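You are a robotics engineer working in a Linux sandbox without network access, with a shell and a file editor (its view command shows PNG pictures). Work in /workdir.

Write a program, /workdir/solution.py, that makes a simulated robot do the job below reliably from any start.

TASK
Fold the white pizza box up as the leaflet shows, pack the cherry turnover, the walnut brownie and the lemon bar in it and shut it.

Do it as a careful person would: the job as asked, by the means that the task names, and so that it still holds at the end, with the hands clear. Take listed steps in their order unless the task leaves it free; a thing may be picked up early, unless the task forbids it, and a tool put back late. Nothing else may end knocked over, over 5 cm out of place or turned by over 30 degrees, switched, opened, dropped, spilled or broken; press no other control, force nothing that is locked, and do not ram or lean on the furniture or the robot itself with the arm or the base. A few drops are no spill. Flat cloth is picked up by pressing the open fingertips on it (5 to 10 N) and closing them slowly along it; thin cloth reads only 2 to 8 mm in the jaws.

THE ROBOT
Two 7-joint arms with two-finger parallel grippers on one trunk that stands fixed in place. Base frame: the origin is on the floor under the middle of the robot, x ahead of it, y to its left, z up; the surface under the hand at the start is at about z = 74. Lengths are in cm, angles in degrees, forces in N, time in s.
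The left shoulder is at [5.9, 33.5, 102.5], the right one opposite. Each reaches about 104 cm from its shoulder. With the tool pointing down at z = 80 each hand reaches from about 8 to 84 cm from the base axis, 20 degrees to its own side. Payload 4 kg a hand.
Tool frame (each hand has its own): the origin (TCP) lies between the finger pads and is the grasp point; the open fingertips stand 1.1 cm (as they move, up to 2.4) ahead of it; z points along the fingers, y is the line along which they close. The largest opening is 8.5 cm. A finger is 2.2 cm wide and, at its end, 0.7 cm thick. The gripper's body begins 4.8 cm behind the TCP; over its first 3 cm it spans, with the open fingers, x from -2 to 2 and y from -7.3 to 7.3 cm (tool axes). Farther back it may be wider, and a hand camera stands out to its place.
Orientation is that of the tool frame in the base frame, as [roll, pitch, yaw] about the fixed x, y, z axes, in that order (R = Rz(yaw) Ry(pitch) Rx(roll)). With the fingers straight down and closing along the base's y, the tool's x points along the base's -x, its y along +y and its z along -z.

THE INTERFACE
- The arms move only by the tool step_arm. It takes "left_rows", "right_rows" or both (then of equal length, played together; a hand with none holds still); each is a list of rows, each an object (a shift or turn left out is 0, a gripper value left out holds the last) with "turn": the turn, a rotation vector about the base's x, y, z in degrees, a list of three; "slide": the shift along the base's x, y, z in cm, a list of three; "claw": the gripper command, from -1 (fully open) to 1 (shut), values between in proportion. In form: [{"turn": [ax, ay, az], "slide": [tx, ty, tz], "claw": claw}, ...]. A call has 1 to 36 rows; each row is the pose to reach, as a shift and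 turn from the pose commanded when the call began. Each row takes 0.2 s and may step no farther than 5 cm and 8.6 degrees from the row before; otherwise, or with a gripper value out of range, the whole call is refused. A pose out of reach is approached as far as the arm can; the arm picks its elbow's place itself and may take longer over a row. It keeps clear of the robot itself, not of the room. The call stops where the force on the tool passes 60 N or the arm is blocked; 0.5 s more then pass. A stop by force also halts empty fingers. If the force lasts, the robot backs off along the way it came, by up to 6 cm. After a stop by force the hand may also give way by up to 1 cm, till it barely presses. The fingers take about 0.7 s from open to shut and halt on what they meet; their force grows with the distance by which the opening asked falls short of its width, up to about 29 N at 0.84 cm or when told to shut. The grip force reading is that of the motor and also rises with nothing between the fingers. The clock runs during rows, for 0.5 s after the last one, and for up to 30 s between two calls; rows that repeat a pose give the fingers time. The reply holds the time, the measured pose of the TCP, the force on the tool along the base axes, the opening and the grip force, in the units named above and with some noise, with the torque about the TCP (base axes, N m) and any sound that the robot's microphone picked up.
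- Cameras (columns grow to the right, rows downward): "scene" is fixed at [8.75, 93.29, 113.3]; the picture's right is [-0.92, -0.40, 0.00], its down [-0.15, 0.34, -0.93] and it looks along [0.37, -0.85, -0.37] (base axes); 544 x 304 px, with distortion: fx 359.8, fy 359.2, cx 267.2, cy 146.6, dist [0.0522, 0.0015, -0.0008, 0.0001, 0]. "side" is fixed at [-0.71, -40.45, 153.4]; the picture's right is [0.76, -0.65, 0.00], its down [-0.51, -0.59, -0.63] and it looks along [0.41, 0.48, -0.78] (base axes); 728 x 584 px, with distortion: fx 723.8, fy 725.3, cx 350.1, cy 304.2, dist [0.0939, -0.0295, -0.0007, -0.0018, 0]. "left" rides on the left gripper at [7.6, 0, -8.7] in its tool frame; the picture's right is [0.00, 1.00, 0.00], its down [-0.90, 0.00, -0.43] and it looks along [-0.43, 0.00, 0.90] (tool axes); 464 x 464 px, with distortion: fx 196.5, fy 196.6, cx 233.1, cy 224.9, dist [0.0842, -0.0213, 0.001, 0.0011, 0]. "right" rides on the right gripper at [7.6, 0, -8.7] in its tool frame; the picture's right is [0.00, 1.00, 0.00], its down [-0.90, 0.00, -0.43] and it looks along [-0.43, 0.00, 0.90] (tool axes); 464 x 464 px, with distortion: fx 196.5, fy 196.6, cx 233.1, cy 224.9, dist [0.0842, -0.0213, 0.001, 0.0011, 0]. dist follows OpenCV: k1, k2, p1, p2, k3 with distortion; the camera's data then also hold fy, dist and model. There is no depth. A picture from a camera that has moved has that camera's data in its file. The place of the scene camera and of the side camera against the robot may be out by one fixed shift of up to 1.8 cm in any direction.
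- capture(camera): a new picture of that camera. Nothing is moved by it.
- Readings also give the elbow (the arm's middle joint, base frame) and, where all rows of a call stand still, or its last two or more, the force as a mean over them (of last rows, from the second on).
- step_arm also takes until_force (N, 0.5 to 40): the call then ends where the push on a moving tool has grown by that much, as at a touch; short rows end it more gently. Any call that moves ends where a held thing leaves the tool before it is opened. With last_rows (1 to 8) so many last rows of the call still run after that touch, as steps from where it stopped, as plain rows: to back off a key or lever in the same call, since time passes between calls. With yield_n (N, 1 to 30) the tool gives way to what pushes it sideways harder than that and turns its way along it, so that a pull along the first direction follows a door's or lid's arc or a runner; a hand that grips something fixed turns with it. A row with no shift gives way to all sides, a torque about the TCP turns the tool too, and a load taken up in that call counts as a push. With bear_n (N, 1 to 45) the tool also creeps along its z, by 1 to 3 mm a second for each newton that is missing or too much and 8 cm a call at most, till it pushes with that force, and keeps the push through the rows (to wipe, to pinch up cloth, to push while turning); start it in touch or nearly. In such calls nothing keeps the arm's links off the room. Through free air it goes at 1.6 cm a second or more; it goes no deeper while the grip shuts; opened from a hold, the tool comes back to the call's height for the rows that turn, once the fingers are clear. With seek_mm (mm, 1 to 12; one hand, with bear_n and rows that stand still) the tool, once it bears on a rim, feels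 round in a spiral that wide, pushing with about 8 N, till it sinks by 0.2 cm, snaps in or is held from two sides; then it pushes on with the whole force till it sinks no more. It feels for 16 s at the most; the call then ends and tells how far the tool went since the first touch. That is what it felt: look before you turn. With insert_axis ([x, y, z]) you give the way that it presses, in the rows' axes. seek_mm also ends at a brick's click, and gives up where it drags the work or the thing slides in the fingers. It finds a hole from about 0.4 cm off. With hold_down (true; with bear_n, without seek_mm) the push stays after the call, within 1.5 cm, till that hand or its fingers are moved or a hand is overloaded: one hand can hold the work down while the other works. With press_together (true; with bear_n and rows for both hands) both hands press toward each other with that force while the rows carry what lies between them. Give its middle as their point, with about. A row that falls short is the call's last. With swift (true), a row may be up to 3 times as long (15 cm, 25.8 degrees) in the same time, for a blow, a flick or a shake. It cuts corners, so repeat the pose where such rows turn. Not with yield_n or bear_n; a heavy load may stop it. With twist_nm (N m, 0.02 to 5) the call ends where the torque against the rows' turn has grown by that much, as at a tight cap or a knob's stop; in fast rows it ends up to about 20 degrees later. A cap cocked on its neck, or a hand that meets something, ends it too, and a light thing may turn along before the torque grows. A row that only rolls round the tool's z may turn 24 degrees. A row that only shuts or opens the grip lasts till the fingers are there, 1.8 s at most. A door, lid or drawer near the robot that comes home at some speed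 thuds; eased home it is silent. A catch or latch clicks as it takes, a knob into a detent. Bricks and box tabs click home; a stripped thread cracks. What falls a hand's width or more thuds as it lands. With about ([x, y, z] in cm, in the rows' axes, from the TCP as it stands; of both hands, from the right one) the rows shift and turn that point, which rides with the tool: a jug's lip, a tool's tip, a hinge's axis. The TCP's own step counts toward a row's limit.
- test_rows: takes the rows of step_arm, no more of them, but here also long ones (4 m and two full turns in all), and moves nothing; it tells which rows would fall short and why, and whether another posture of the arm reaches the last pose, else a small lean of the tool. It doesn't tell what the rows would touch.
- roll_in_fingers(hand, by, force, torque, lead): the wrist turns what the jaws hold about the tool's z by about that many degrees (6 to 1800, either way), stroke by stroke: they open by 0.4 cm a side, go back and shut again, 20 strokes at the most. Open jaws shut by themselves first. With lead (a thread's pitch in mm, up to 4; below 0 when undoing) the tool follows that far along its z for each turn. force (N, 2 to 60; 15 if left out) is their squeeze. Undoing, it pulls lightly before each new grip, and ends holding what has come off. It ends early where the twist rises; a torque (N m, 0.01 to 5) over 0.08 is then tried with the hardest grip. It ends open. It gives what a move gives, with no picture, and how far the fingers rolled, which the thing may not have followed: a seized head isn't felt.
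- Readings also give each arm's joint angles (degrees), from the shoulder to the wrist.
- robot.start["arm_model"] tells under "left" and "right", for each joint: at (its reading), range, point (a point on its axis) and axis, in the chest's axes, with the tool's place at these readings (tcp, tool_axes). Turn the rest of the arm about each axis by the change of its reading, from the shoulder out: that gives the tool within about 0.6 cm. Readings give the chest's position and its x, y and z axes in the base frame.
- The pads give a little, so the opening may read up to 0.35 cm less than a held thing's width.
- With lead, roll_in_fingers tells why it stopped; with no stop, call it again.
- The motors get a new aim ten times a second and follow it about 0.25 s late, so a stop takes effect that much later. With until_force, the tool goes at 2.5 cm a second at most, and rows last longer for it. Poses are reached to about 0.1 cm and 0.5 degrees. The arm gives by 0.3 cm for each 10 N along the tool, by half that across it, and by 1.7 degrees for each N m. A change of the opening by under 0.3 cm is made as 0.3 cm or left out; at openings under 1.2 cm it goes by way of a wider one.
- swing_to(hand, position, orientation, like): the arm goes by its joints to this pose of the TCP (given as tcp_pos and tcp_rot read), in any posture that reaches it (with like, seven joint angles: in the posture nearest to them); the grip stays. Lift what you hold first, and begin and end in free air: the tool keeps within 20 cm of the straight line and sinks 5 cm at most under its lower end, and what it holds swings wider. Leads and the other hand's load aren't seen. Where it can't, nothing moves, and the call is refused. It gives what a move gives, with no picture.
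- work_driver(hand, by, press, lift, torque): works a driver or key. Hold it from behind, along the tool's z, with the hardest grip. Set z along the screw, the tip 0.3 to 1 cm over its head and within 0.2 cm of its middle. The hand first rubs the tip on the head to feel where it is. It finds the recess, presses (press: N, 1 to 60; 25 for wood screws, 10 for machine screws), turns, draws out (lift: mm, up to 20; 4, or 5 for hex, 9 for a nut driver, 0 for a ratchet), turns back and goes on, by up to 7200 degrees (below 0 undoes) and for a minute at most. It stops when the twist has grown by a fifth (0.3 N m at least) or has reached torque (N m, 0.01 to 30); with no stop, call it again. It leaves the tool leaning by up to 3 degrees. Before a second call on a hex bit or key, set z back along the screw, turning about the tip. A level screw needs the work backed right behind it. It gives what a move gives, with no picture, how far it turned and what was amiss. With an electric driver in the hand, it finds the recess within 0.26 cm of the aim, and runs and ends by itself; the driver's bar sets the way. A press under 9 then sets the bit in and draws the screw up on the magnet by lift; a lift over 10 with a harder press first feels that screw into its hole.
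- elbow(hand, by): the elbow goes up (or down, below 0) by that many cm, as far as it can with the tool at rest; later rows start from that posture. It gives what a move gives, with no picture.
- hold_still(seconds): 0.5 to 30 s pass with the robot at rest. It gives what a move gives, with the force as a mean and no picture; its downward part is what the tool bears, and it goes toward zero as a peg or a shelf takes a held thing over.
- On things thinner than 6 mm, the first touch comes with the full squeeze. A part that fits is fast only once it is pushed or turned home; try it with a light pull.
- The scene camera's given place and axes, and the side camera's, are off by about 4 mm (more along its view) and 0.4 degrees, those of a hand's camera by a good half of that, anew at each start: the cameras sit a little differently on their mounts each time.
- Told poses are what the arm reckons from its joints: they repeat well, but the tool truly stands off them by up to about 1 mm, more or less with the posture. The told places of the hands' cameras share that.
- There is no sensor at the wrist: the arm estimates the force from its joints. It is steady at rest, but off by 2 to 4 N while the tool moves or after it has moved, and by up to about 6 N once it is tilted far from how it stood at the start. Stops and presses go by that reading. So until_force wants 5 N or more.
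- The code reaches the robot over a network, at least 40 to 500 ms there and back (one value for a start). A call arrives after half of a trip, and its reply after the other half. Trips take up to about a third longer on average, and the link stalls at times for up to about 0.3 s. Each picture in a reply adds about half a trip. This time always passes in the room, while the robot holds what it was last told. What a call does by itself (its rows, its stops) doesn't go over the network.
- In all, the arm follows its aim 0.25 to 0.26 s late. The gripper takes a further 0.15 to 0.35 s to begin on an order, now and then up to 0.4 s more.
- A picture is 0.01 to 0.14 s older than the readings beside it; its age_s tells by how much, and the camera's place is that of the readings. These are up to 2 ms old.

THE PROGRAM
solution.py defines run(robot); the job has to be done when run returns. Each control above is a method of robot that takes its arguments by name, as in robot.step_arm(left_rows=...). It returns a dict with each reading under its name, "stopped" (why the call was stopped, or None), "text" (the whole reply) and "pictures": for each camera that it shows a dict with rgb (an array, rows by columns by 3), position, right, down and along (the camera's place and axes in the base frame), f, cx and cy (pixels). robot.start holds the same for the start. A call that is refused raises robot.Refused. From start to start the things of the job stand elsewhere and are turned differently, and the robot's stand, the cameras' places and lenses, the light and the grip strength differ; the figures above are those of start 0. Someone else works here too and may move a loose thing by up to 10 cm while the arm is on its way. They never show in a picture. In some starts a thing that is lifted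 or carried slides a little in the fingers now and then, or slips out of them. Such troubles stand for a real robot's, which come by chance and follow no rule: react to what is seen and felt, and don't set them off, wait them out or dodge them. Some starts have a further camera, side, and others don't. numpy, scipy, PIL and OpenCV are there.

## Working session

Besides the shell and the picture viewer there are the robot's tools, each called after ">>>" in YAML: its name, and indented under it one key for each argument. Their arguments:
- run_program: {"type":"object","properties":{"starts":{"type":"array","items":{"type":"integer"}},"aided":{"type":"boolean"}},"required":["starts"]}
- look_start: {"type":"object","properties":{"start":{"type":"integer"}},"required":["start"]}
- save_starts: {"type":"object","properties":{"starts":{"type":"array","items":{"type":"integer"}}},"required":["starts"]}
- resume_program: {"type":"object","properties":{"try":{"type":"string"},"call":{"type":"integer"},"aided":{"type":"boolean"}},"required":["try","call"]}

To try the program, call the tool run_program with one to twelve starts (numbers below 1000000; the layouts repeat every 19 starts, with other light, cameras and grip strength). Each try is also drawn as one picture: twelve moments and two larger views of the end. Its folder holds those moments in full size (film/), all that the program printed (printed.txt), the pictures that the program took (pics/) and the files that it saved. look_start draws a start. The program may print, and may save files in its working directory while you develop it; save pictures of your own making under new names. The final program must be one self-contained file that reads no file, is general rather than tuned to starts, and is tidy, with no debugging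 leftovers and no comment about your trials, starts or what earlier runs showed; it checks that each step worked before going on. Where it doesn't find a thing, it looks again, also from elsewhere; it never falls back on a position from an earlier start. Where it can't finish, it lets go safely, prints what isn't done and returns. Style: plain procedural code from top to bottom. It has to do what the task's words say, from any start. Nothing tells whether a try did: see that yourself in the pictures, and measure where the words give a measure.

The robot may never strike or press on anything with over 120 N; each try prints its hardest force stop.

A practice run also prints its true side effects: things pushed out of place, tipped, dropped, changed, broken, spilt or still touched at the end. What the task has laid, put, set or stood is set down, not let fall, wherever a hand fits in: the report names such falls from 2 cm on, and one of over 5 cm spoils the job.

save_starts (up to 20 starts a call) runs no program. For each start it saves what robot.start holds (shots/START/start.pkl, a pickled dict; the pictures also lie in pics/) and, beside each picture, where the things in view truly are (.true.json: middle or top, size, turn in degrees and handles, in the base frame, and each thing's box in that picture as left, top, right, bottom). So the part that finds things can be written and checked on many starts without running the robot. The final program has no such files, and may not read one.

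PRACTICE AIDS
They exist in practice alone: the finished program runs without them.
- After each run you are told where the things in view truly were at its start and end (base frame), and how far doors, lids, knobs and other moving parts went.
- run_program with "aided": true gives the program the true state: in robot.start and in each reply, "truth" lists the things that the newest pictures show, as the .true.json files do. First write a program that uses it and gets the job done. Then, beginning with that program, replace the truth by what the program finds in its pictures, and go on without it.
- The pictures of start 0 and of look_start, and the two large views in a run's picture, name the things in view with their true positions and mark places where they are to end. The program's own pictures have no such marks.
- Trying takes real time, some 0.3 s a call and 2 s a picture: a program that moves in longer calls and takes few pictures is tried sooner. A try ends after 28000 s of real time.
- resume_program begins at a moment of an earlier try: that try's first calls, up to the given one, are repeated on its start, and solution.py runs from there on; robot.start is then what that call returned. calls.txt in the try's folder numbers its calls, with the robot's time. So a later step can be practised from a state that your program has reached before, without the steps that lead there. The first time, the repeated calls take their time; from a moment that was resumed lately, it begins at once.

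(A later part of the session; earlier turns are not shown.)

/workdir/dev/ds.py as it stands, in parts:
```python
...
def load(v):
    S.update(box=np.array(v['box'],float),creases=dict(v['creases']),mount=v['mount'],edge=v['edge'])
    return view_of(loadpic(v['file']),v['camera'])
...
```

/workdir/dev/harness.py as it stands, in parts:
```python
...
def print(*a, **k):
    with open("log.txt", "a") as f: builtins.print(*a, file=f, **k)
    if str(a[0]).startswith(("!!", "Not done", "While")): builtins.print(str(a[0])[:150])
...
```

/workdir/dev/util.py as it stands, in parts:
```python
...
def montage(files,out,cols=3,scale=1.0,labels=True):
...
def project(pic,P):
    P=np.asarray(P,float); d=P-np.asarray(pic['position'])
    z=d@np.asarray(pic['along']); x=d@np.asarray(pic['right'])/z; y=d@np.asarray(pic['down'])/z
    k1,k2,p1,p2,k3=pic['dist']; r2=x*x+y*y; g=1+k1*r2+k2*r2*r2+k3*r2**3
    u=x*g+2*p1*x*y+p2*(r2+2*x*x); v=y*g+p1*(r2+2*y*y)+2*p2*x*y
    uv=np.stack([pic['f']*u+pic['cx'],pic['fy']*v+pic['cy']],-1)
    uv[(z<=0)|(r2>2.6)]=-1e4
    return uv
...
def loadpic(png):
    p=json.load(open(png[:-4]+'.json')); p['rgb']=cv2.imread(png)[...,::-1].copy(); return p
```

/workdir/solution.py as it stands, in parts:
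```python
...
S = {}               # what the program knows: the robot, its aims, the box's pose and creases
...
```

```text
truly, at the start (base frame, cm): white pizza box middle [52.6, 15.0, 74.1], turned -24.0 degrees; cherry turnover middle [44.0, -24.8, 75.0], turned 26.0 degrees; white pizza box inside top [52.7, 15.1, 74.3], turned -24.0 degrees; walnut brownie middle [41.4, -12.0, 74.9], turned -164.0 degrees; lemon bar middle [53.2, -16.8, 75.0], turned 4.0 degrees; white pizza box front wall middle [47.7, 3.9, 74.1], turned to -0.0 degrees (shut 90.0, open 0.0); white pizza box right side middle [63.2, 10.3, 74.1], turned to 0.0 degrees (shut 90.0, open 0.0); white pizza box wall top middle [46.6, 1.4, 74.1], turned to -0.0 degrees (shut 90.0, open 0.0); white pizza box left side middle [42.1, 19.7, 74.1], turned to 0.0 degrees (shut 90.0, open 0.0); white pizza box back wall middle [57.5, 26.0, 74.1], turned to -0.0 degrees (shut 90.0, open 0.0); white pizza box right front ear middle [58.2, -0.9, 74.1], turned to -0.0 degrees (shut 90.0, open 0.0); white pizza box inner wall middle [45.5, -1.0, 74.1], turned to 0.0 degrees (shut 90.0, open 0.0); white pizza box left front ear middle [37.1, 8.5, 74.1], turned to -0.0 degrees (shut 90.0, open 0.0); white pizza box right back ear middle [68.1, 21.3, 74.1], turned to 0.0 degrees (shut 90.0, open 0.0); white pizza box left back ear middle [47.0, 30.7, 74.1], turned to 0.0 degrees (shut 90.0, open 0.0); white pizza box lid middle [62.2, 36.6, 74.1], turned to 0.0 degrees (shut 90.0, open 0.0)
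truly, at the end (base frame, cm): white pizza box middle [46.0, 7.8, 74.1], turned 1.0 degrees; cherry turnover middle [46.0, 3.9, 75.3], turned 1.0 degrees; white pizza box inside top [46.0, 8.0, 74.3], turned 1.0 degrees; walnut brownie middle [49.5, 11.3, 75.2], turned 91.0 degrees; lemon bar middle [42.7, 11.4, 75.3], turned -89.0 degrees; white pizza box wall top middle [46.1, -1.5, 78.9], turned to 92.1 degrees (shut 90.0, open 0.0); white pizza box lid middle [46.0, 8.4, 78.6], turned to 92.5 degrees (shut 90.0, open 0.0); white pizza box inner wall middle [46.1, -1.1, 76.6], turned to 87.0 degrees (shut 90.0, open 0.0); white pizza box front wall middle [46.1, -1.9, 76.6], turned to 89.4 degrees (shut 90.0, open 0.0); white pizza box lid flap middle [46.1, -0.8, 76.3], turned to 87.7 degrees (shut 90.0, open 0.0); white pizza box right front ear middle [52.3, -1.5, 76.6], turned to 89.6 degrees (shut 90.0, open 0.0); white pizza box left front ear middle [39.9, -1.6, 76.6], turned to 89.6 degrees (shut 90.0, open 0.0); white pizza box right lid wing middle [54.8, 8.2, 76.7], turned to 87.8 degrees (shut 90.0, open 0.0); white pizza box left lid wing middle [37.2, 8.0, 76.7], turned to 87.8 degrees (shut 90.0, open 0.0); white pizza box right side middle [55.2, 7.9, 76.6], turned to 89.9 degrees (shut 90.0, open 0.0); white pizza box left side middle [36.9, 7.7, 76.6], turned to 89.9 degrees (shut 90.0, open 0.0)
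truly, parts that move: white pizza box front wall turns from 90 (shut) to 0 (open) degrees: -0 at the start, -0 to 90.7 on the way, 89.4 at the end; white pizza box right side turns from 90 (shut) to 0 (open) degrees: 0 at the start, 0 to 150 on the way, 89.9 at the end; white pizza box wall top turns from 90 (shut) to 0 (open) degrees: -0 at the start, -0 to 97.7 on the way, 92.1 at the end; white pizza box left side turns from 90 (shut) to 0 (open) degrees: 0 at the start, 0 to 149.1 on the way, 89.9 at the end; white pizza box back wall turns from 90 (shut) to 0 (open) degrees: -0 at the start, -0.8 to 90.7 on the way, 89.6 at the end; white pizza box right front ear turns from 90 (shut) to 0 (open) degrees: -0 at the start, -42.3 to 139.1 on the way, 89.6 at the end; white pizza box inner wall turns from 90 (shut) to 0 (open) degrees: 0 at the start, 0 to 108.9 on the way, 87 at the end; white pizza box left front ear turns from 90 (shut) to 0 (open) degrees: -0 at the start, -38.7 to 139.9 on the way, 89.6 at the end
While raising the front wall: something lies in the way of the fingers.
While packing the lemon bar: the pastry has slipped out of the fingers.
While packing the lemon bar: the pastry has slipped out of the fingers.
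The box is folded, packed and shut.

start 247: the program ran to its end; ended at 1239 s after 470 calls; force stops 0; side effects: none; picture: runs/065_start247/film.png
truly, at the start (base frame, cm): white pizza box middle [41.2, 11.9, 74.1], turned 20.0 degrees; cherry turnover middle [27.7, -21.0, 75.0], turned 103.0 degrees; white pizza box inside top [41.2, 12.1, 74.3], turned 20.0 degrees; walnut brownie middle [63.4, -14.2, 74.9], turned 1.0 degrees; lemon bar middle [38.1, -19.2, 75.0], turned -53.0 degrees; white pizza box right side middle [52.1, 15.9, 74.1], turned to 0.0 degrees (shut 90.0, open 0.0); box leaflet middle [73.0, 14.5, 87.3], turned -98.0 degrees; white pizza box right front ear middle [56.3, 4.4, 74.1], turned to -0.0 degrees (shut 90.0, open 0.0); white pizza box right back ear middle [48.0, 27.2, 74.1], turned to 0.0 degrees (shut 90.0, open 0.0); white pizza box front wall middle [45.4, 0.6, 74.1], turned to -0.0 degrees (shut 90.0, open 0.0); white pizza box back wall middle [37.1, 23.3, 74.1], turned to -0.0 degrees (shut 90.0, open 0.0); white pizza box wall top middle [46.3, -2.0, 74.1], turned to -0.0 degrees (shut 90.0, open 0.0); white pizza box inner wall middle [47.2, -4.5, 74.1], turned to 0.0 degrees (shut 90.0, open 0.0); white pizza box left side middle [30.4, 8.0, 74.1], turned to 0.0 degrees (shut 90.0, open 0.0); white pizza box right lid wing middle [43.0, 38.1, 74.1], turned to 0.0 degrees (shut 90.0, open 0.0); white pizza box left front ear middle [34.6, -3.5, 74.1], turned to -0.0 degrees (shut 90.0, open 0.0)
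truly, at the end (base frame, cm): white pizza box middle [46.0, 7.7, 74.1], turned 0.0 degrees; cherry turnover middle [45.9, 3.8, 75.3], turned 179.0 degrees; white pizza box inside top [46.0, 7.9, 74.3], turned 0.0 degrees; walnut brownie middle [49.3, 11.1, 75.2], turned -91.0 degrees; lemon bar middle [42.5, 11.1, 75.3], turned -90.0 degrees; white pizza box wall top middle [45.9, -1.7, 78.9], turned to 92.0 degrees (shut 90.0, open 0.0); white pizza box lid middle [46.0, 8.2, 78.6], turned to 92.4 degrees (shut 90.0, open 0.0); white pizza box inner wall middle [45.9, -1.3, 76.6], turned to 87.1 degrees (shut 90.0, open 0.0); white pizza box front wall middle [45.9, -2.0, 76.6], turned to 89.4 degrees (shut 90.0, open 0.0); white pizza box lid flap middle [45.9, -0.9, 76.3], turned to 87.8 degrees (shut 90.0, open 0.0); white pizza box left front ear middle [39.6, -1.6, 76.6], turned to 89.6 degrees (shut 90.0, open 0.0); white pizza box right front ear middle [52.1, -1.7, 76.6], turned to 89.6 degrees (shut 90.0, open 0.0); white pizza box left lid wing middle [37.2, 8.0, 76.7], turned to 88.6 degrees (shut 90.0, open 0.0); white pizza box right lid wing middle [54.7, 7.9, 76.7], turned to 87.8 degrees (shut 90.0, open 0.0); white pizza box left side middle [36.8, 7.8, 76.6], turned to 89.7 degrees (shut 90.0, open 0.0); white pizza box right side middle [55.1, 7.6, 76.6], turned to 89.8 degrees (shut 90.0, open 0.0)
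truly, parts that move: white pizza box right side turns from 90 (shut) to 0 (open) degrees: 0 at the start, 0 to 154.6 on the way, 89.8 at the end; white pizza box right front ear turns from 90 (shut) to 0 (open) degrees: -0 at the start, -58.9 to 142.2 on the way, 89.6 at the end; white pizza box right back ear turns from 90 (shut) to 0 (open) degrees: 0 at the start, -58.8 to 162.2 on the way, 95.3 at the end; white pizza box front wall turns from 90 (shut) to 0 (open) degrees: -0 at the start, -0 to 90.7 on the way, 89.4 at the end; white pizza box back wall turns from 90 (shut) to 0 (open) degrees: -0 at the start, -1.1 to 90.6 on the way, 89.7 at the end; white pizza box wall top turns from 90 (shut) to 0 (open) degrees: -0 at the start, -0 to 97.6 on the way, 92 at the end; white pizza box inner wall turns from 90 (shut) to 0 (open) degrees: 0 at the start, 0 to 109 on the way, 87.1 at the end; white pizza box left side turns from 90 (shut) to 0 (open) degrees: 0 at the start, 0 to 146.9 on the way, 89.7 at the end
The box is folded, packed and shut.
```

```bash
cd /workdir; ls runs/065_start238/pics | grep png | tail -34 | tr '\n' ' '; python3 -c "
import sys,glob; sys.path.insert(0,'dev')
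from util import *
f=sorted(glob.glob('runs/065_start238/pics/*_right.png'))[-7:-1]
montage(f,'/tmp/m.png',3,0.9)
"; cat dev/p3_see.py | sed -n 1,75p
```

```text
397_right.png 401_right.png 404_right.png 407_right.png 417_right.png 420_right.png 423_right.png 426_right.png 429_right.png 433_right.png 443_right.png 446_right.png 449_right.png 452_right.png 455_right.png 458_right.png 469_right.png 472_right.png 475_right.png 478_right.png 481_right.png 484_right.png 494_right.png 497_right.png 500_right.png 504_right.png 507_right.png 510_right.png 520_right.png 523_right.png 526_right.png 529_right.png 532_right.png 535_right.png # ---------------------------------------------------------------- seeing

def view_of(picture, camera):
    """A picture with its pixels sorted: the table is told from all else by its green tint."""
    rgb = cv2.GaussianBlur(picture["rgb"].astype(np.float32), (0, 0), 0.7)
    red, green, blue = rgb.transpose(2, 0, 1)
    tint = (green - red) / (green + red + 10)
    greenish = (tint > 0.07) & (green > 60)
    table_tint, table_light = (np.median(v[greenish]) if greenish.any() else usual
                               for v, usual in ((tint, 0.14), (green, 160)))
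    light = rgb.max(axis=2) / table_light
    table = (tint > table_tint - 0.07) & (light > 0.35)
    warmth = (red - blue) / (red + blue + 10)
    brown = (tint < -0.08) & (light > 0.3) & (light < 0.8)
    gripper = cv2.morphologyEx(np.uint8((light < 0.45) & ~table & (tint > -0.08)), cv2.MORPH_OPEN, np.ones((4, 4))) > 0
    return dict(picture, camera=camera, green=(green - red) / table_light, light=light, warmth=warmth, table=table,
                brown=brown, gripper=gripper, axes=np.array([picture["right"], picture["down"], picture["along"]], float).T)


def in_camera(view, points):
    mount = S["mount"].get(view["camera"], np.zeros(6))
    seen = (np.asarray(points, float) - view["position"]) @ view["axes"]
    return turned(mount[3:], np.eye(3)).T.dot((seen - mount[:3]).reshape(-1, 3).T).T.reshape(seen.shape)


def pixels(view, points):
    seen = in_camera(view, points)
    depth = np.maximum(seen[..., 2], 1e-3)
    x, y = np.clip(seen[..., 0] / depth, -3, 3), np.clip(seen[..., 1] / depth, -3, 3)
    k1, k2, p1, p2, k3 = view.get("dist", np.zeros(5))
    r2 = np.minimum(x * x + y * y, 2.5)
    grow = 1 + r2 * (k1 + r2 * (k2 + r2 * k3))
    return np.stack([view["f"] * (x * grow + 2 * p1 * x * y + p2 * (r2 + 2 * x * x)) + view["cx"],
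                     view.get("fy", view["f"]) * (y * grow + 2 * p2 * x * y + p1 * (r2 + 2 * y * y)) + view["cy"]], -1)


def sample(image, at, outside=0.0):
    at = at.astype(np.float32)
    return cv2.remap(image.astype(np.float32), at[..., 0], at[..., 1], cv2.INTER_LINEAR, borderValue=outside)


def table_map(view, image, height=0.0):
    """A picture's values laid out over the table."""
    grid = np.stack(np.meshgrid(MAP_X, MAP_Y, [TABLE + height], indexing="ij"), -1)[:, :, 0]
    return sample(image, pixels(view, grid))


def shadows(view, solids, place, height=0.0):
    """Each solid's corners, as seen from the camera against the table (or a level above it)."""
    eye = np.array(view["position"], float)
    for solid in solids:
        rays = placed(solid, place) - eye
        yield (eye + rays * ((TABLE + height - eye[2]) / np.minimum(rays[:, 2:], -1.0)))[:, :2].astype(np.float32)


def cover(view, solids, place, height=0.0):
    """The cells of the table map that these solids hide."""
    mask = np.zeros((len(MAP_X), len(MAP_Y)), np.uint8)
    for shadow in shadows(view, solids, place, height):
        corners = (cv2.convexHull(shadow)[:, 0] - [MAP_X[0], MAP_Y[0]]) / CELL
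        cv2.fillConvexPoly(mask, np.round(16 * corners[:, ::-1]).astype(np.int32), 1, shift=4)
    return mask


def grown(mask, by):
    size = 2 * int(round(abs(by) / CELL)) + 1
    disc = cv2.getStructuringElement(cv2.MORPH_ELLIPSE, (size, size))
    return (cv2.dilate if by > 0 else cv2.erode)(mask.astype(np.uint8), disc)


def search(view, evidence, solids, near, yaws, band, height=0.0):
    """The place where the solids' outline best has evidence (+1) inside and table (-1) around it."""
    best = (-np.inf, None)
    for yaw in yaws:
        mask = cover(view, solids, (near[0], near[1], yaw), height)
```

View /tmp/m.png

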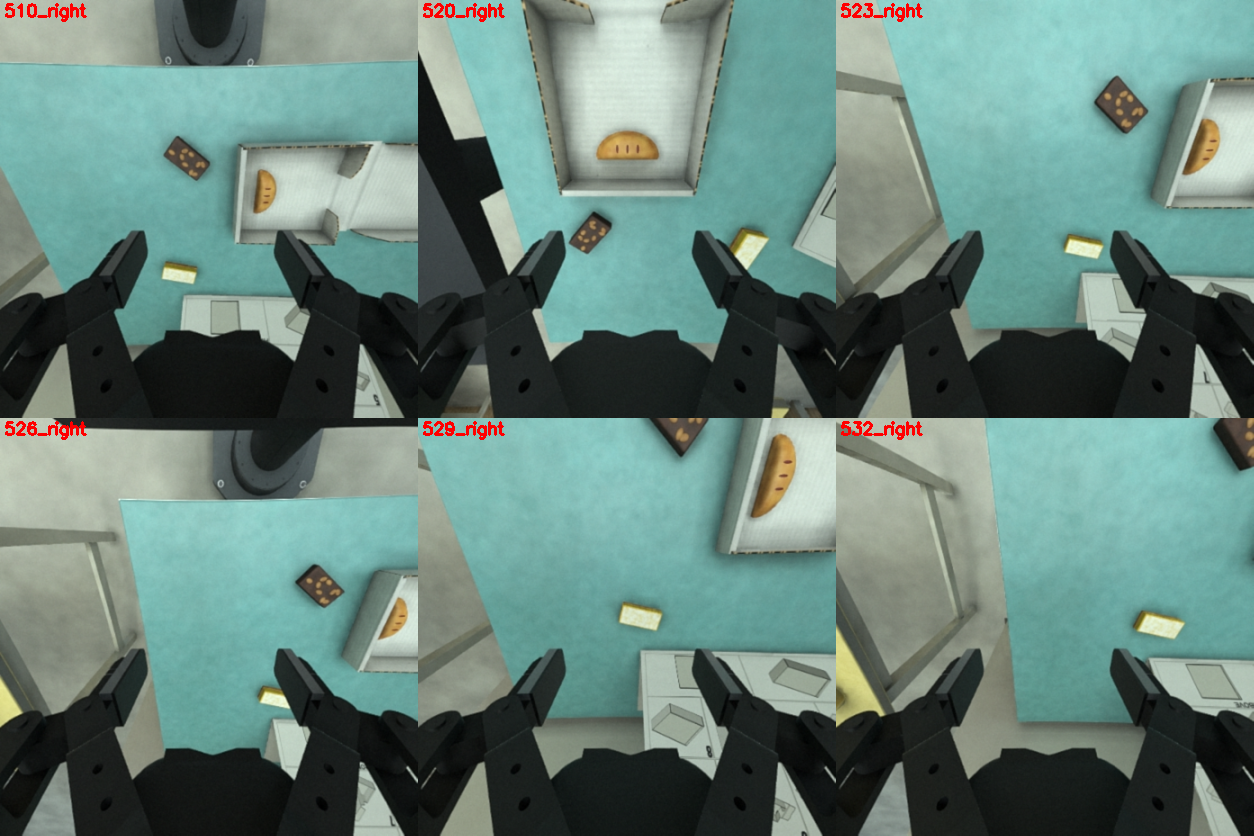

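```bash
cd /workdir; ls shots | tr '\n' ' '; cat > dev/t13.py <<'EOF'
import sys,glob,json,re; sys.path.insert(0,'dev')
from util import *
src=open('solution.py').read(); G={}; exec(src,G); S=G['S']; S['mount']={}
def truth(lay):
    T={}
    for f in glob.glob('shots/%d/pics/*.true.json'%lay):
        t=json.load(open(f)); t=t if isinstance(t,list) else t.get('things',t)
        for x in t: T[x['name']]=x
    return T
rows=[]
for d in sorted(glob.glob('runs/04[3478]_*')+glob.glob('runs/05[23]_*')+glob.glob('runs/065_*')):
    st=int(d.split('start')[1]); T=truth(st%19)
    fs=sorted(glob.glob(d+'/pics/*_right.png'))[1:4]
    out={}
    for f in fs:
        p=loadpic(f); v=G['view_of'](p,'right'); rgb=cv2.GaussianBlur(p['rgb'].astype(np.float32),(0,0),0.7)
        for n,ext in (('walnut brownie',(2.8,1.4)),('lemon bar',(3,1.4)),('cherry turnover',(2,0.7))):
            t=T[n]; g=np.stack(np.meshgrid(np.linspace(-ext[0],ext[0],20),np.linspace(-ext[1],ext[1],10),[1.7]),-1)[:,:,0]
            at=G['pixels'](v,G['placed'](g,(*t['centre'][:2],t['yaw'])))
            if at.min()<5 or at[...,0].max()>458 or at[...,1].max()>245: continue
            c=np.stack([G['sample'](rgb[...,k],at) for k in range(3)],-1).reshape(-1,3)
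            if G['sample'](v['table'],at).mean()>0.1: continue
            out[n]=np.median(c,0); out['table']=np.median(rgb[v['table']],0); out['grip']=np.median(rgb[385:440,190:270].reshape(-1,3),0)
            if n[0]=='w': out['share']=G['sample'](v['brown'],at).mean()
    if 'walnut brownie' in out: rows.append((st,out))
pickle.dump(rows,open('/tmp/cols.pkl','wb'))
tint=lambda c:(c[1]-c[0])/(c[1]+c[0]+10)
for st,o in sorted(rows,key=lambda r:r[1]['share'])[:14]+sorted(rows,key=lambda r:r[1]['share'])[-3:]:
    b,t,g=o['walnut brownie'],o['table'],o['grip']
    print(st,'share %.2f'%o['share'],'brownie',b.round(),'tint %.3f light %.2f'%(tint(b),b.max()/t[1]),'table',t.round(),'%.3f'%tint(t),'grip',g.round(),'%.3f'%tint(g))
print(len(rows))
for n in ('walnut brownie','table','grip','lemon bar','cherry turnover'):
    a=np.array([(tint(o[n]),tint(o[n])-tint(o['table']),o[n].max()/o['table'][1],(o[n][0]-o[n][2])/(o[n][0]+o[n][2]+10)) for _,o in rows if n in o]); print(n,len(a),'tint,rel,light,warm min',a.min(0).round(2),'med',np.median(a,0).round(2),'max',a.max(0).round(2))
EOF
python3 dev/t13.py
```

```text
0 1 10 11 12 13 14 15 16 17 18 2 3 4 5 6 7 8 9 109 share 0.69 brownie [94. 65. 47.] tint -0.168 light 0.67 table [106. 141. 127.] 0.134 grip [29. 28. 22.] -0.024
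246 share 0.72 brownie [104.  87.  76.] tint -0.087 light 0.50 table [147. 207. 212.] 0.163 grip [23. 24. 25.] 0.018
215 share 0.74 brownie [104.  69.  50.] tint -0.190 light 0.58 table [149. 179. 154.] 0.089 grip [31. 27. 22.] -0.055
204 share 0.74 brownie [102.  74.  56.] tint -0.151 light 0.61 table [122. 166. 155.] 0.148 grip [33. 33. 29.] 0.001
117 share 0.74 brownie [107.  74.  55.] tint -0.172 light 0.60 table [134. 177. 159.] 0.134 grip [27. 24. 20.] -0.050
242 share 0.75 brownie [118.  89.  72.] tint -0.133 light 0.62 table [138. 192. 183.] 0.158 grip [46. 46. 41.] 0.001
208 share 0.75 brownie [86. 61. 47.] tint -0.159 light 0.55 table [124. 157. 140.] 0.112 grip [26. 23. 19.] -0.040
223 share 0.75 brownie [92. 65. 48.] tint -0.159 light 0.59 table [115. 156. 139.] 0.145 grip [22. 23. 18.] 0.009
113 share 0.77 brownie [89. 68. 57.] tint -0.127 light 0.52 table [125. 171. 162.] 0.151 grip [26. 26. 23.] -0.008
221 share 0.77 brownie [86. 60. 48.] tint -0.169 light 0.57 table [117. 152. 141.] 0.124 grip [19. 17. 15.] -0.040
240 share 0.77 brownie [95. 67. 52.] tint -0.161 light 0.54 table [133. 174. 158.] 0.129 grip [28. 25. 22.] -0.040
107 share 0.78 brownie [85. 62. 51.] tint -0.144 light 0.53 table [117. 161. 152.] 0.151 grip [17. 17. 16.] -0.005
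212 share 0.79 brownie [86. 65. 56.] tint -0.130 light 0.53 table [114. 163. 162.] 0.171 grip [16. 17. 17.] 0.005
234 share 0.80 brownie [108.  76.  57.] tint -0.165 light 0.57 table [148. 188. 174.] 0.116 grip [27. 26. 22.] -0.029
202 share 0.81 brownie [75. 56. 46.] tint -0.137 light 0.50 table [107. 150. 142.] 0.160 grip [23. 22. 20.] -0.014
227 share 0.82 brownie [100.  72.  60.] tint -0.156 light 0.54 table [146. 186. 175.] 0.116 grip [26. 24. 22.] -0.028
101 share 0.84 brownie [94. 74. 62.] tint -0.112 light 0.49 table [138. 190. 183.] 0.155 grip [29. 31. 29.] 0.024
18
walnut brownie 18 tint,rel,light,warm min [-0.19 -0.31  0.49  0.15] med [-0.15 -0.29  0.56  0.25] max [-0.09 -0.25  0.67  0.33]
table 18 tint,rel,light,warm min [ 0.09  0.    1.   -0.17] med [ 0.15  0.    1.   -0.1 ] max [ 0.17  0.    1.03 -0.01]
grip 18 tint,rel,light,warm min [-0.06 -0.18  0.1  -0.02] med [-0.02 -0.16  0.15  0.07] max [ 0.02 -0.13  0.24  0.15]
lemon bar 7 tint,rel,light,warm min [-0.03 -0.18  1.23  0.01] med [-0.01 -0.16  1.37  0.09] max [ 0.   -0.13  1.44  0.13]Traceback (most recent call last):
  File "/workdir/dev/t13.py", line 33, in <module>
    a=np.array([(tint(o[n]),tint(o[n])-tint(o['table']),o[n].max()/o['table'][1],(o[n][0]-o[n][2])/(o[n][0]+o[n][2]+10)) for _,o in rows if n in o]); print(n,len(a),'tint,rel,light,warm min',a.min(0).round(2),'med',np.median(a,0).round(2),'max',a.max(0).round(2))
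                                                                                                                                                                                               ~~~~~^^^
    return umr_minimum(a, axis, None, out, keepdims, initial, where)
ValueError: zero-size array to reduction operation minimum which has no identity
```

```bash
cd /workdir; cat > dev/t13.py <<'EOF'
import sys,glob,json,re; sys.path.insert(0,'dev')
from util import *
from multiprocessing import Pool
cv2.setNumThreads(1)
src=open('dev/bak/final_065.py').read(); G={}; exec(src,G); S=G['S']; S['mount']={}
def truth(lay):
    T={}
    for f in glob.glob('shots/%d/pics/*.true.json'%lay):
        t=json.load(open(f)); t=t if isinstance(t,list) else t.get('things',t)
        for x in t: T[x['name']]=x
    return T
def one(d):
    st=int(d.split('start')[1]); T=truth(st%19); out=[]
    for f in sorted(glob.glob(d+'/pics/*_right.png'))[1:]:
        p=loadpic(f); v=None
        if abs(p['along'][2])<0.8: continue
        for n,ext in (('walnut brownie',(2.8,1.4)),('lemon bar',(3,1.4)),('cherry turnover',(2,0.7))):
            t=T[n]; g=np.stack(np.meshgrid(np.linspace(-ext[0],ext[0],20),np.linspace(-ext[1],ext[1],10),[1.7]),-1)[:,:,0]
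            at=project(p,G['placed'](g,(*t['centre'][:2],t['yaw'])))
            if at.min()<25 or at[...,0].max()>440 or at[...,1].max()>240: continue
            if v is None: v=G['view_of'](p,'right'); rgb=cv2.GaussianBlur(p['rgb'].astype(np.float32),(0,0),0.7)
            c=np.stack([G['sample'](rgb[...,k],at) for k in range(3)],-1).reshape(-1,3)
            ring=project(p,G['placed'](g*[2.2,2.8,0],(*t['centre'][:2],t['yaw'])))
            if G['sample'](v['table'],at).mean()>0.1 or G['sample'](v['table'],ring).mean()<0.3: continue
            out.append(dict(st=st,f=f,n=n,true=(*t['centre'][:2],t['yaw']),c=np.median(c,0),table=np.median(rgb[v['table']],0),grip=np.median(rgb[385:440,190:270].reshape(-1,3),0),brown=G['sample'](v['brown'],at).mean(),warm=G['sample'](v['warmth']>0.25,at).mean()))
    return out
if __name__=='__main__':
    rows=sum(Pool(4).map(one,sorted(glob.glob('runs/04[3478]_*')+glob.glob('runs/05[23]_*')+glob.glob('runs/065_*'))),[])
    pickle.dump(rows,open('/tmp/cols.pkl','wb'))
    tint=lambda c:(c[1]-c[0])/(c[1]+c[0]+10); warm=lambda c:(c[0]-c[2])/(c[0]+c[2]+10)
    for n in ('walnut brownie','lemon bar','cherry turnover'):
        R=[r for r in rows if r['n']==n]
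        a=np.array([(tint(r['c']),tint(r['c'])-tint(r['table']),r['c'].max()/r['table'][1],warm(r['c']),warm(r['c'])-warm(r['table']),r['brown'],r['warm']) for r in R])
        print(n,len(a),len({r['st'] for r in R}),'tint,rel,light,warm,relwarm,brown share,warm share'); print(np.percentile(a,[0,1,5,50,95,99,100],axis=0).round(2))
    a=np.array([(tint(r['table']),warm(r['table']),tint(r['grip']),tint(r['grip'])-tint(r['table']),r['grip'].max()/r['table'][1]) for r in rows]); print('table tint, warm; grip tint, rel, light'); print(np.percentile(a,[0,1,50,99,100],axis=0).round(2), np.median([r['table'] for r in rows],0))
    for r in [r for r in rows if r['st']==238 and r['n'][0]=='w'][:3]: print(r['c'].round(),r['table'].round(),r['grip'].round(),r['brown'])
EOF
nproc; time OMP_NUM_THREADS=1 python3 dev/t13.py
```

```text
2
walnut brownie 253 50 tint,rel,light,warm,relwarm,brown share,warm share
[[-0.22 -0.31  0.43  0.12  0.3   0.23  0.2 ]
 [-0.18 -0.3   0.46  0.13  0.3   0.27  0.22]
 [-0.18 -0.3   0.48  0.14  0.31  0.38  0.29]
 [-0.14 -0.28  0.54  0.23  0.33  0.76  0.48]
 [-0.08 -0.26  0.61  0.3   0.37  0.84  0.92]
 [-0.07 -0.26  0.62  0.32  0.38  0.85  1.  ]
 [-0.07 -0.25  0.67  0.35  0.39  0.87  1.  ]]
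lemon bar 199 41 tint,rel,light,warm,relwarm,brown share,warm share
[[-0.08 -0.19  1.09  0.    0.1   0.    0.  ]
 [-0.06 -0.19  1.21  0.    0.11  0.    0.  ]
 [-0.05 -0.18  1.22  0.01  0.13  0.    0.  ]
 [-0.01 -0.16  1.37  0.09  0.2   0.    0.  ]
 [ 0.02 -0.12  1.53  0.15  0.24  0.    0.07]
 [ 0.03 -0.07  1.61  0.18  0.25  0.    0.12]
 [ 0.03 -0.07  1.61  0.2   0.25  0.    0.16]]
cherry turnover 0 0 tint,rel,light,warm,relwarm,brown share,warm shareTraceback (most recent call last):
  File "/workdir/dev/t13.py", line 34, in <module>
    print(n,len(a),len({r['st'] for r in R}),'tint,rel,light,warm,relwarm,brown share,warm share'); print(np.percentile(a,[0,1,5,50,95,99,100],axis=0).round(2))
                                                                                                          ~~~~~~~~~~~~~^^^^^^^^^^^^^^^^^^^^^^^^^^^^^^^
    return _quantile_unchecked(
        a, q, axis, out, overwrite_input, method, keepdims, weights)
    return _ureduce(a,
                    func=_quantile_ureduce_func,
    ...<5 lines>...
                    overwrite_input=overwrite_input,
                    method=method)
    r = func(a, **kwargs)
    result = _quantile(arr,
                       quantiles=q,
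    ...<2 lines>...
                       out=out,
                       weights=wgt)
    slices_having_nans = np.isnan(arr[-1, ...])
                                  ~~~^^^^^^^^^
IndexError: index -1 is out of bounds for axis 0 with size 0

real	0m20.755s
user	0m36.150s
sys	0m1.744s
```

```bash
cd /workdir && ls dev dev/bak | head -80 && cat dev/p3_see.py
```

```text
dev:
a.png
b.png
bak
ds.py
e1.py
e10.py
e11.py
e12.py
e13.py
e14.py
e15.py
e2.py
e3.py
e4.py
e5.py
e6.py
e7.py
e8.py
e9.py
fitk.py
harness.py
lay.py
lib0.py
lib1.py
lib2.py
mk.py
mock.py
moves.py
p1_head.py
p2_model.py
p3_see.py
p4_move.py
p5_find.py
p6_fold.py
p7_pack.py
p8_run.py
reach.py
scenes.png
sides.png
sub.py
summ.py
t1.py
t10.py
t11.py
t12.py
t13.py
t2.py
t3.py
t4.py
t5.py
t6.py
t7.py
t8.py
t9.py
util.py
x_roll.py
xr.sh

dev/bak:
final_047.py
final_053.py
final_065.py
p1_head.py
p2_model.py
p3_034.py
p3_see.py
p4_move.py
p5_find.py
p6_fold.py
p7_pack.py
p8_run.py
# ---------------------------------------------------------------- seeing

def view_of(picture, camera):
    """A picture with its pixels sorted: the table is told from all else by its green tint."""
    rgb = cv2.GaussianBlur(picture["rgb"].astype(np.float32), (0, 0), 0.7)
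    red, green, blue = rgb.transpose(2, 0, 1)
    tint = (green - red) / (green + red + 10)
    greenish = (tint > 0.07) & (green > 60)
    table_tint, table_light = (np.median(v[greenish]) if greenish.any() else usual
                               for v, usual in ((tint, 0.14), (green, 160)))
    light = rgb.max(axis=2) / table_light
    table = (tint > table_tint - 0.07) & (light > 0.35)
    warmth = (red - blue) / (red + blue + 10)
    brown = (tint < -0.08) & (light > 0.3) & (light < 0.8)
    gripper = cv2.morphologyEx(np.uint8((light < 0.45) & ~table & (tint > -0.08)), cv2.MORPH_OPEN, np.ones((4, 4))) > 0
    return dict(picture, camera=camera, green=(green - red) / table_light, light=light, warmth=warmth, table=table,
                brown=brown, gripper=gripper, axes=np.array([picture["right"], picture["down"], picture["along"]], float).T)


def in_camera(view, points):
    mount = S["mount"].get(view["camera"], np.zeros(6))
    seen = (np.asarray(points, float) - view["position"]) @ view["axes"]
    return turned(mount[3:], np.eye(3)).T.dot((seen - mount[:3]).reshape(-1, 3).T).T.reshape(seen.shape)


def pixels(view, points):
    seen = in_camera(view, points)
    depth = np.maximum(seen[..., 2], 1e-3)
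    x, y = np.clip(seen[..., 0] / depth, -3, 3), np.clip(seen[..., 1] / depth, -3, 3)
    k1, k2, p1, p2, k3 = view.get("dist", np.zeros(5))
    r2 = np.minimum(x * x + y * y, 2.5)
    grow = 1 + r2 * (k1 + r2 * (k2 + r2 * k3))
    return np.stack([view["f"] * (x * grow + 2 * p1 * x * y + p2 * (r2 + 2 * x * x)) + view["cx"],
                     view.get("fy", view["f"]) * (y * grow + 2 * p2 * x * y + p1 * (r2 + 2 * y * y)) + view["cy"]], -1)


def sample(image, at, outside=0.0):
    at = at.astype(np.float32)
    return cv2.remap(image.astype(np.float32), at[..., 0], at[..., 1], cv2.INTER_LINEAR, borderValue=outside)


def table_map(view, image, height=0.0):
    """A picture's values laid out over the table."""
    grid = np.stack(np.meshgrid(MAP_X, MAP_Y, [TABLE + height], indexing="ij"), -1)[:, :, 0]
    return sample(image, pixels(view, grid))


def shadows(view, solids, place, height=0.0):
    """Each solid's corners, as seen from the camera against the table (or a level above it)."""
    eye = np.array(view["position"], float)
    for solid in solids:
        rays = placed(solid, place) - eye
        yield (eye + rays * ((TABLE + height - eye[2]) / np.minimum(rays[:, 2:], -1.0)))[:, :2].astype(np.float32)


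def cover(view, solids, place, height=0.0):
    """The cells of the table map that these solids hide."""
    mask = np.zeros((len(MAP_X), len(MAP_Y)), np.uint8)
    for shadow in shadows(view, solids, place, height):
        corners = (cv2.convexHull(shadow)[:, 0] - [MAP_X[0], MAP_Y[0]]) / CELL
        cv2.fillConvexPoly(mask, np.round(16 * corners[:, ::-1]).astype(np.int32), 1, shift=4)
    return mask


def grown(mask, by):
    size = 2 * int(round(abs(by) / CELL)) + 1
    disc = cv2.getStructuringElement(cv2.MORPH_ELLIPSE, (size, size))
    return (cv2.dilate if by > 0 else cv2.erode)(mask.astype(np.uint8), disc)


def search(view, evidence, solids, near, yaws, band, height=0.0):
    """The place where the solids' outline best has evidence (+1) inside and table (-1) around it."""
    best = (-np.inf, None)
    for yaw in yaws:
        mask = cover(view, solids, (near[0], near[1], yaw), height)
        pattern = 2.0 * mask - grown(mask, band) - grown(mask, -band)
        rows, columns = np.nonzero(pattern)
        anchor = np.array([(columns.min() + columns.max()) // 2, (rows.min() + rows.max()) // 2])
        pattern = pattern[rows.min():rows.max() + 1, columns.min():columns.max() + 1]
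        score = cv2.filter2D(evidence.astype(np.float32), -1, pattern / np.abs(pattern).sum(),
                             anchor=(int(anchor[0] - columns.min()), int(anchor[1] - rows.min())),
                             borderType=cv2.BORDER_CONSTANT)
        _, top, _, where = cv2.minMaxLoc(score)
        if top > best[0]:
            best = (top, np.r_[near[:2] + CELL * (where - anchor)[::-1], yaw])
    return best


def outline(view, solids, place):
    """Points on the solids' outline in this view, as mixtures of their corners, and the outward ways in the picture.
    Steep panels seen from outside are left out, as they take on the table's tint."""
    flat = list(shadows(view, solids, place))
    rings = [cv2.convexHull(shadow, returnPoints=False)[:, 0] for shadow in flat]
    corners = placed(np.vstack(solids), place)
    single = np.split(np.eye(len(corners)), np.cumsum([len(solid) for solid in solids]))
    points, onward = [], []
    for k, (solid, ring) in enumerate(zip(solids, rings)):
        low, high = single[k][:2] @ corners
        if unit(high - low) @ unit(view["position"] - low) < -0.15 and unit(high - low)[2] > -0.5:
            continue
        others = [flat[j][rings[j]] for j in range(len(solids)) if j != k]
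        for a, b in zip(ring, np.roll(ring, -1)):
            count = int(np.linalg.norm(solid[b] - solid[a]) / 0.6)
            way = flat[k][b] - flat[k][a]
            for part in (np.arange(count) + 0.5) / max(count, 1):
                beside = flat[k][a] + part * way + 0.5 * unit([way[1], -way[0]])
                if all(cv2.pointPolygonTest(other, tuple(beside), True) < -0.4 for other in others):
                    points.append((1 - part) * single[k][a] + part * single[k][b])
                    onward.append(single[k][b] - single[k][a])
    points, onward = np.array(points), np.array(onward)
    along = pixels(view, (points + 0.02 * onward) @ corners) - pixels(view, points @ corners)
    along /= np.linalg.norm(along, axis=1, keepdims=True) + 1e-9
    return points, np.c_[-along[:, 1], along[:, 0]]


def edges(view, solids, place, reach):
    """For points of the outline, where the picture turns into table within reach; and how many were in sight."""
    mixtures, outward = outline(view, solids, place)
    points = mixtures @ placed(np.vstack(solids), place)
    at = pixels(view, points)
    span = np.clip(reach * view["f"] / in_camera(view, points)[:, 2], 2, 24)
    steps = np.arange(-28, 28.1, 0.5)
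    rays = at[:, None] + steps[:, None] * outward[:, None]
    green, table, hidden = sample(view["green"], rays), sample(view["table"], rays), sample(view["gripper"], rays, 1.0)
    clean = (table[:, 10:] > 0.9) & (hidden[:, :-10] < 0.1) & (green[:, 10:] - green[:, :-10] > 0.075)
    slope = np.where(clean & (np.abs(steps[5:-5]) <= span[:, None]), green[:, 6:-4] - green[:, 4:-6], 0)
    rows, peak = np.arange(len(points)), slope.argmax(axis=1)
    around = green[rows[:, None], peak[:, None] + np.arange(11)]
    shares = np.clip((around - around[:, :1]) / np.maximum(around[:, -1:] - around[:, :1], 1e-3), 0, 1)
    offset = steps[peak + 5] + 0.5 * (5.5 - shares.sum(axis=1))
    found = slope[rows, peak] > 0
    rays = points - view["position"]
    on_table = view["position"][0] + rays[:, 0] * (TABLE - view["position"][2]) / rays[:, 2] > S["edge"] + 0.5
    in_sight = (hidden[:, 50:63].max(axis=1) < 0.1) & on_table
    return (view, mixtures[found], outward[found], (at + offset[:, None] * outward)[found]), np.sum(found | in_sight)


def misses(matches, solids, place):
    """How far the outline lies off the edges found, in units of what is to be expected."""
    view, mixtures, outward, at = matches
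    points = mixtures @ placed(np.vstack(solids), place)
    scale = view["f"] / in_camera(view, points)[:, 2]
    doubt = (0.04 if view["camera"] in S["mount"] else 0.25) + 0.03 * (points[:, 2] - TABLE)
    return np.sum((pixels(view, points) - at) * outward, axis=1) / np.hypot(0.4, scale * doubt)


def fit(view, solids, place, bent=(), leeway=1.0):
    """The place refined on the picture's edges, the count of points that agree and their share.
    The solids may also give toward (or away from) each of their bent forms."""
    corners, cuts = np.vstack(solids), np.cumsum([len(solid) for solid in solids])[:-1]
    bends = np.array([np.vstack(form) - corners for form in bent]).reshape((-1,) + corners.shape)
    guess = values = np.r_[place, np.zeros(len(bent))]
    scales = np.r_[leeway * np.array([0.5, 0.5, 1.5]), np.ones(len(bent))]

    def shaped(values):
        return np.split(corners + np.tensordot(values[3:], bends, 1), cuts), values[:3]

    def residuals(values):
        off = misses(matches, *shaped(values)) * 0.5 / reach
        return np.r_[np.sign(off) * np.sqrt(np.log1p(off ** 2)), (values - guess) / scales]

    for reach in (1.6 * leeway, 0.8, 0.5):
        matches, in_sight = edges(view, *shaped(values), reach)
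        if len(matches[1]) < 8:
            return guess[:3], 0, 0.0
        values = least_squares(residuals, values, x_scale=scales, ftol=1e-4).x
    agree = np.sum(np.abs(misses(matches, *shaped(values))) < 2.5)
    return values[:3], agree, agree / max(in_sight, 1)


def card_evidence(view):
    return table_map(view, 1.0 * (~view["table"] & (view["light"] > 0.7)) - view["table"])
```

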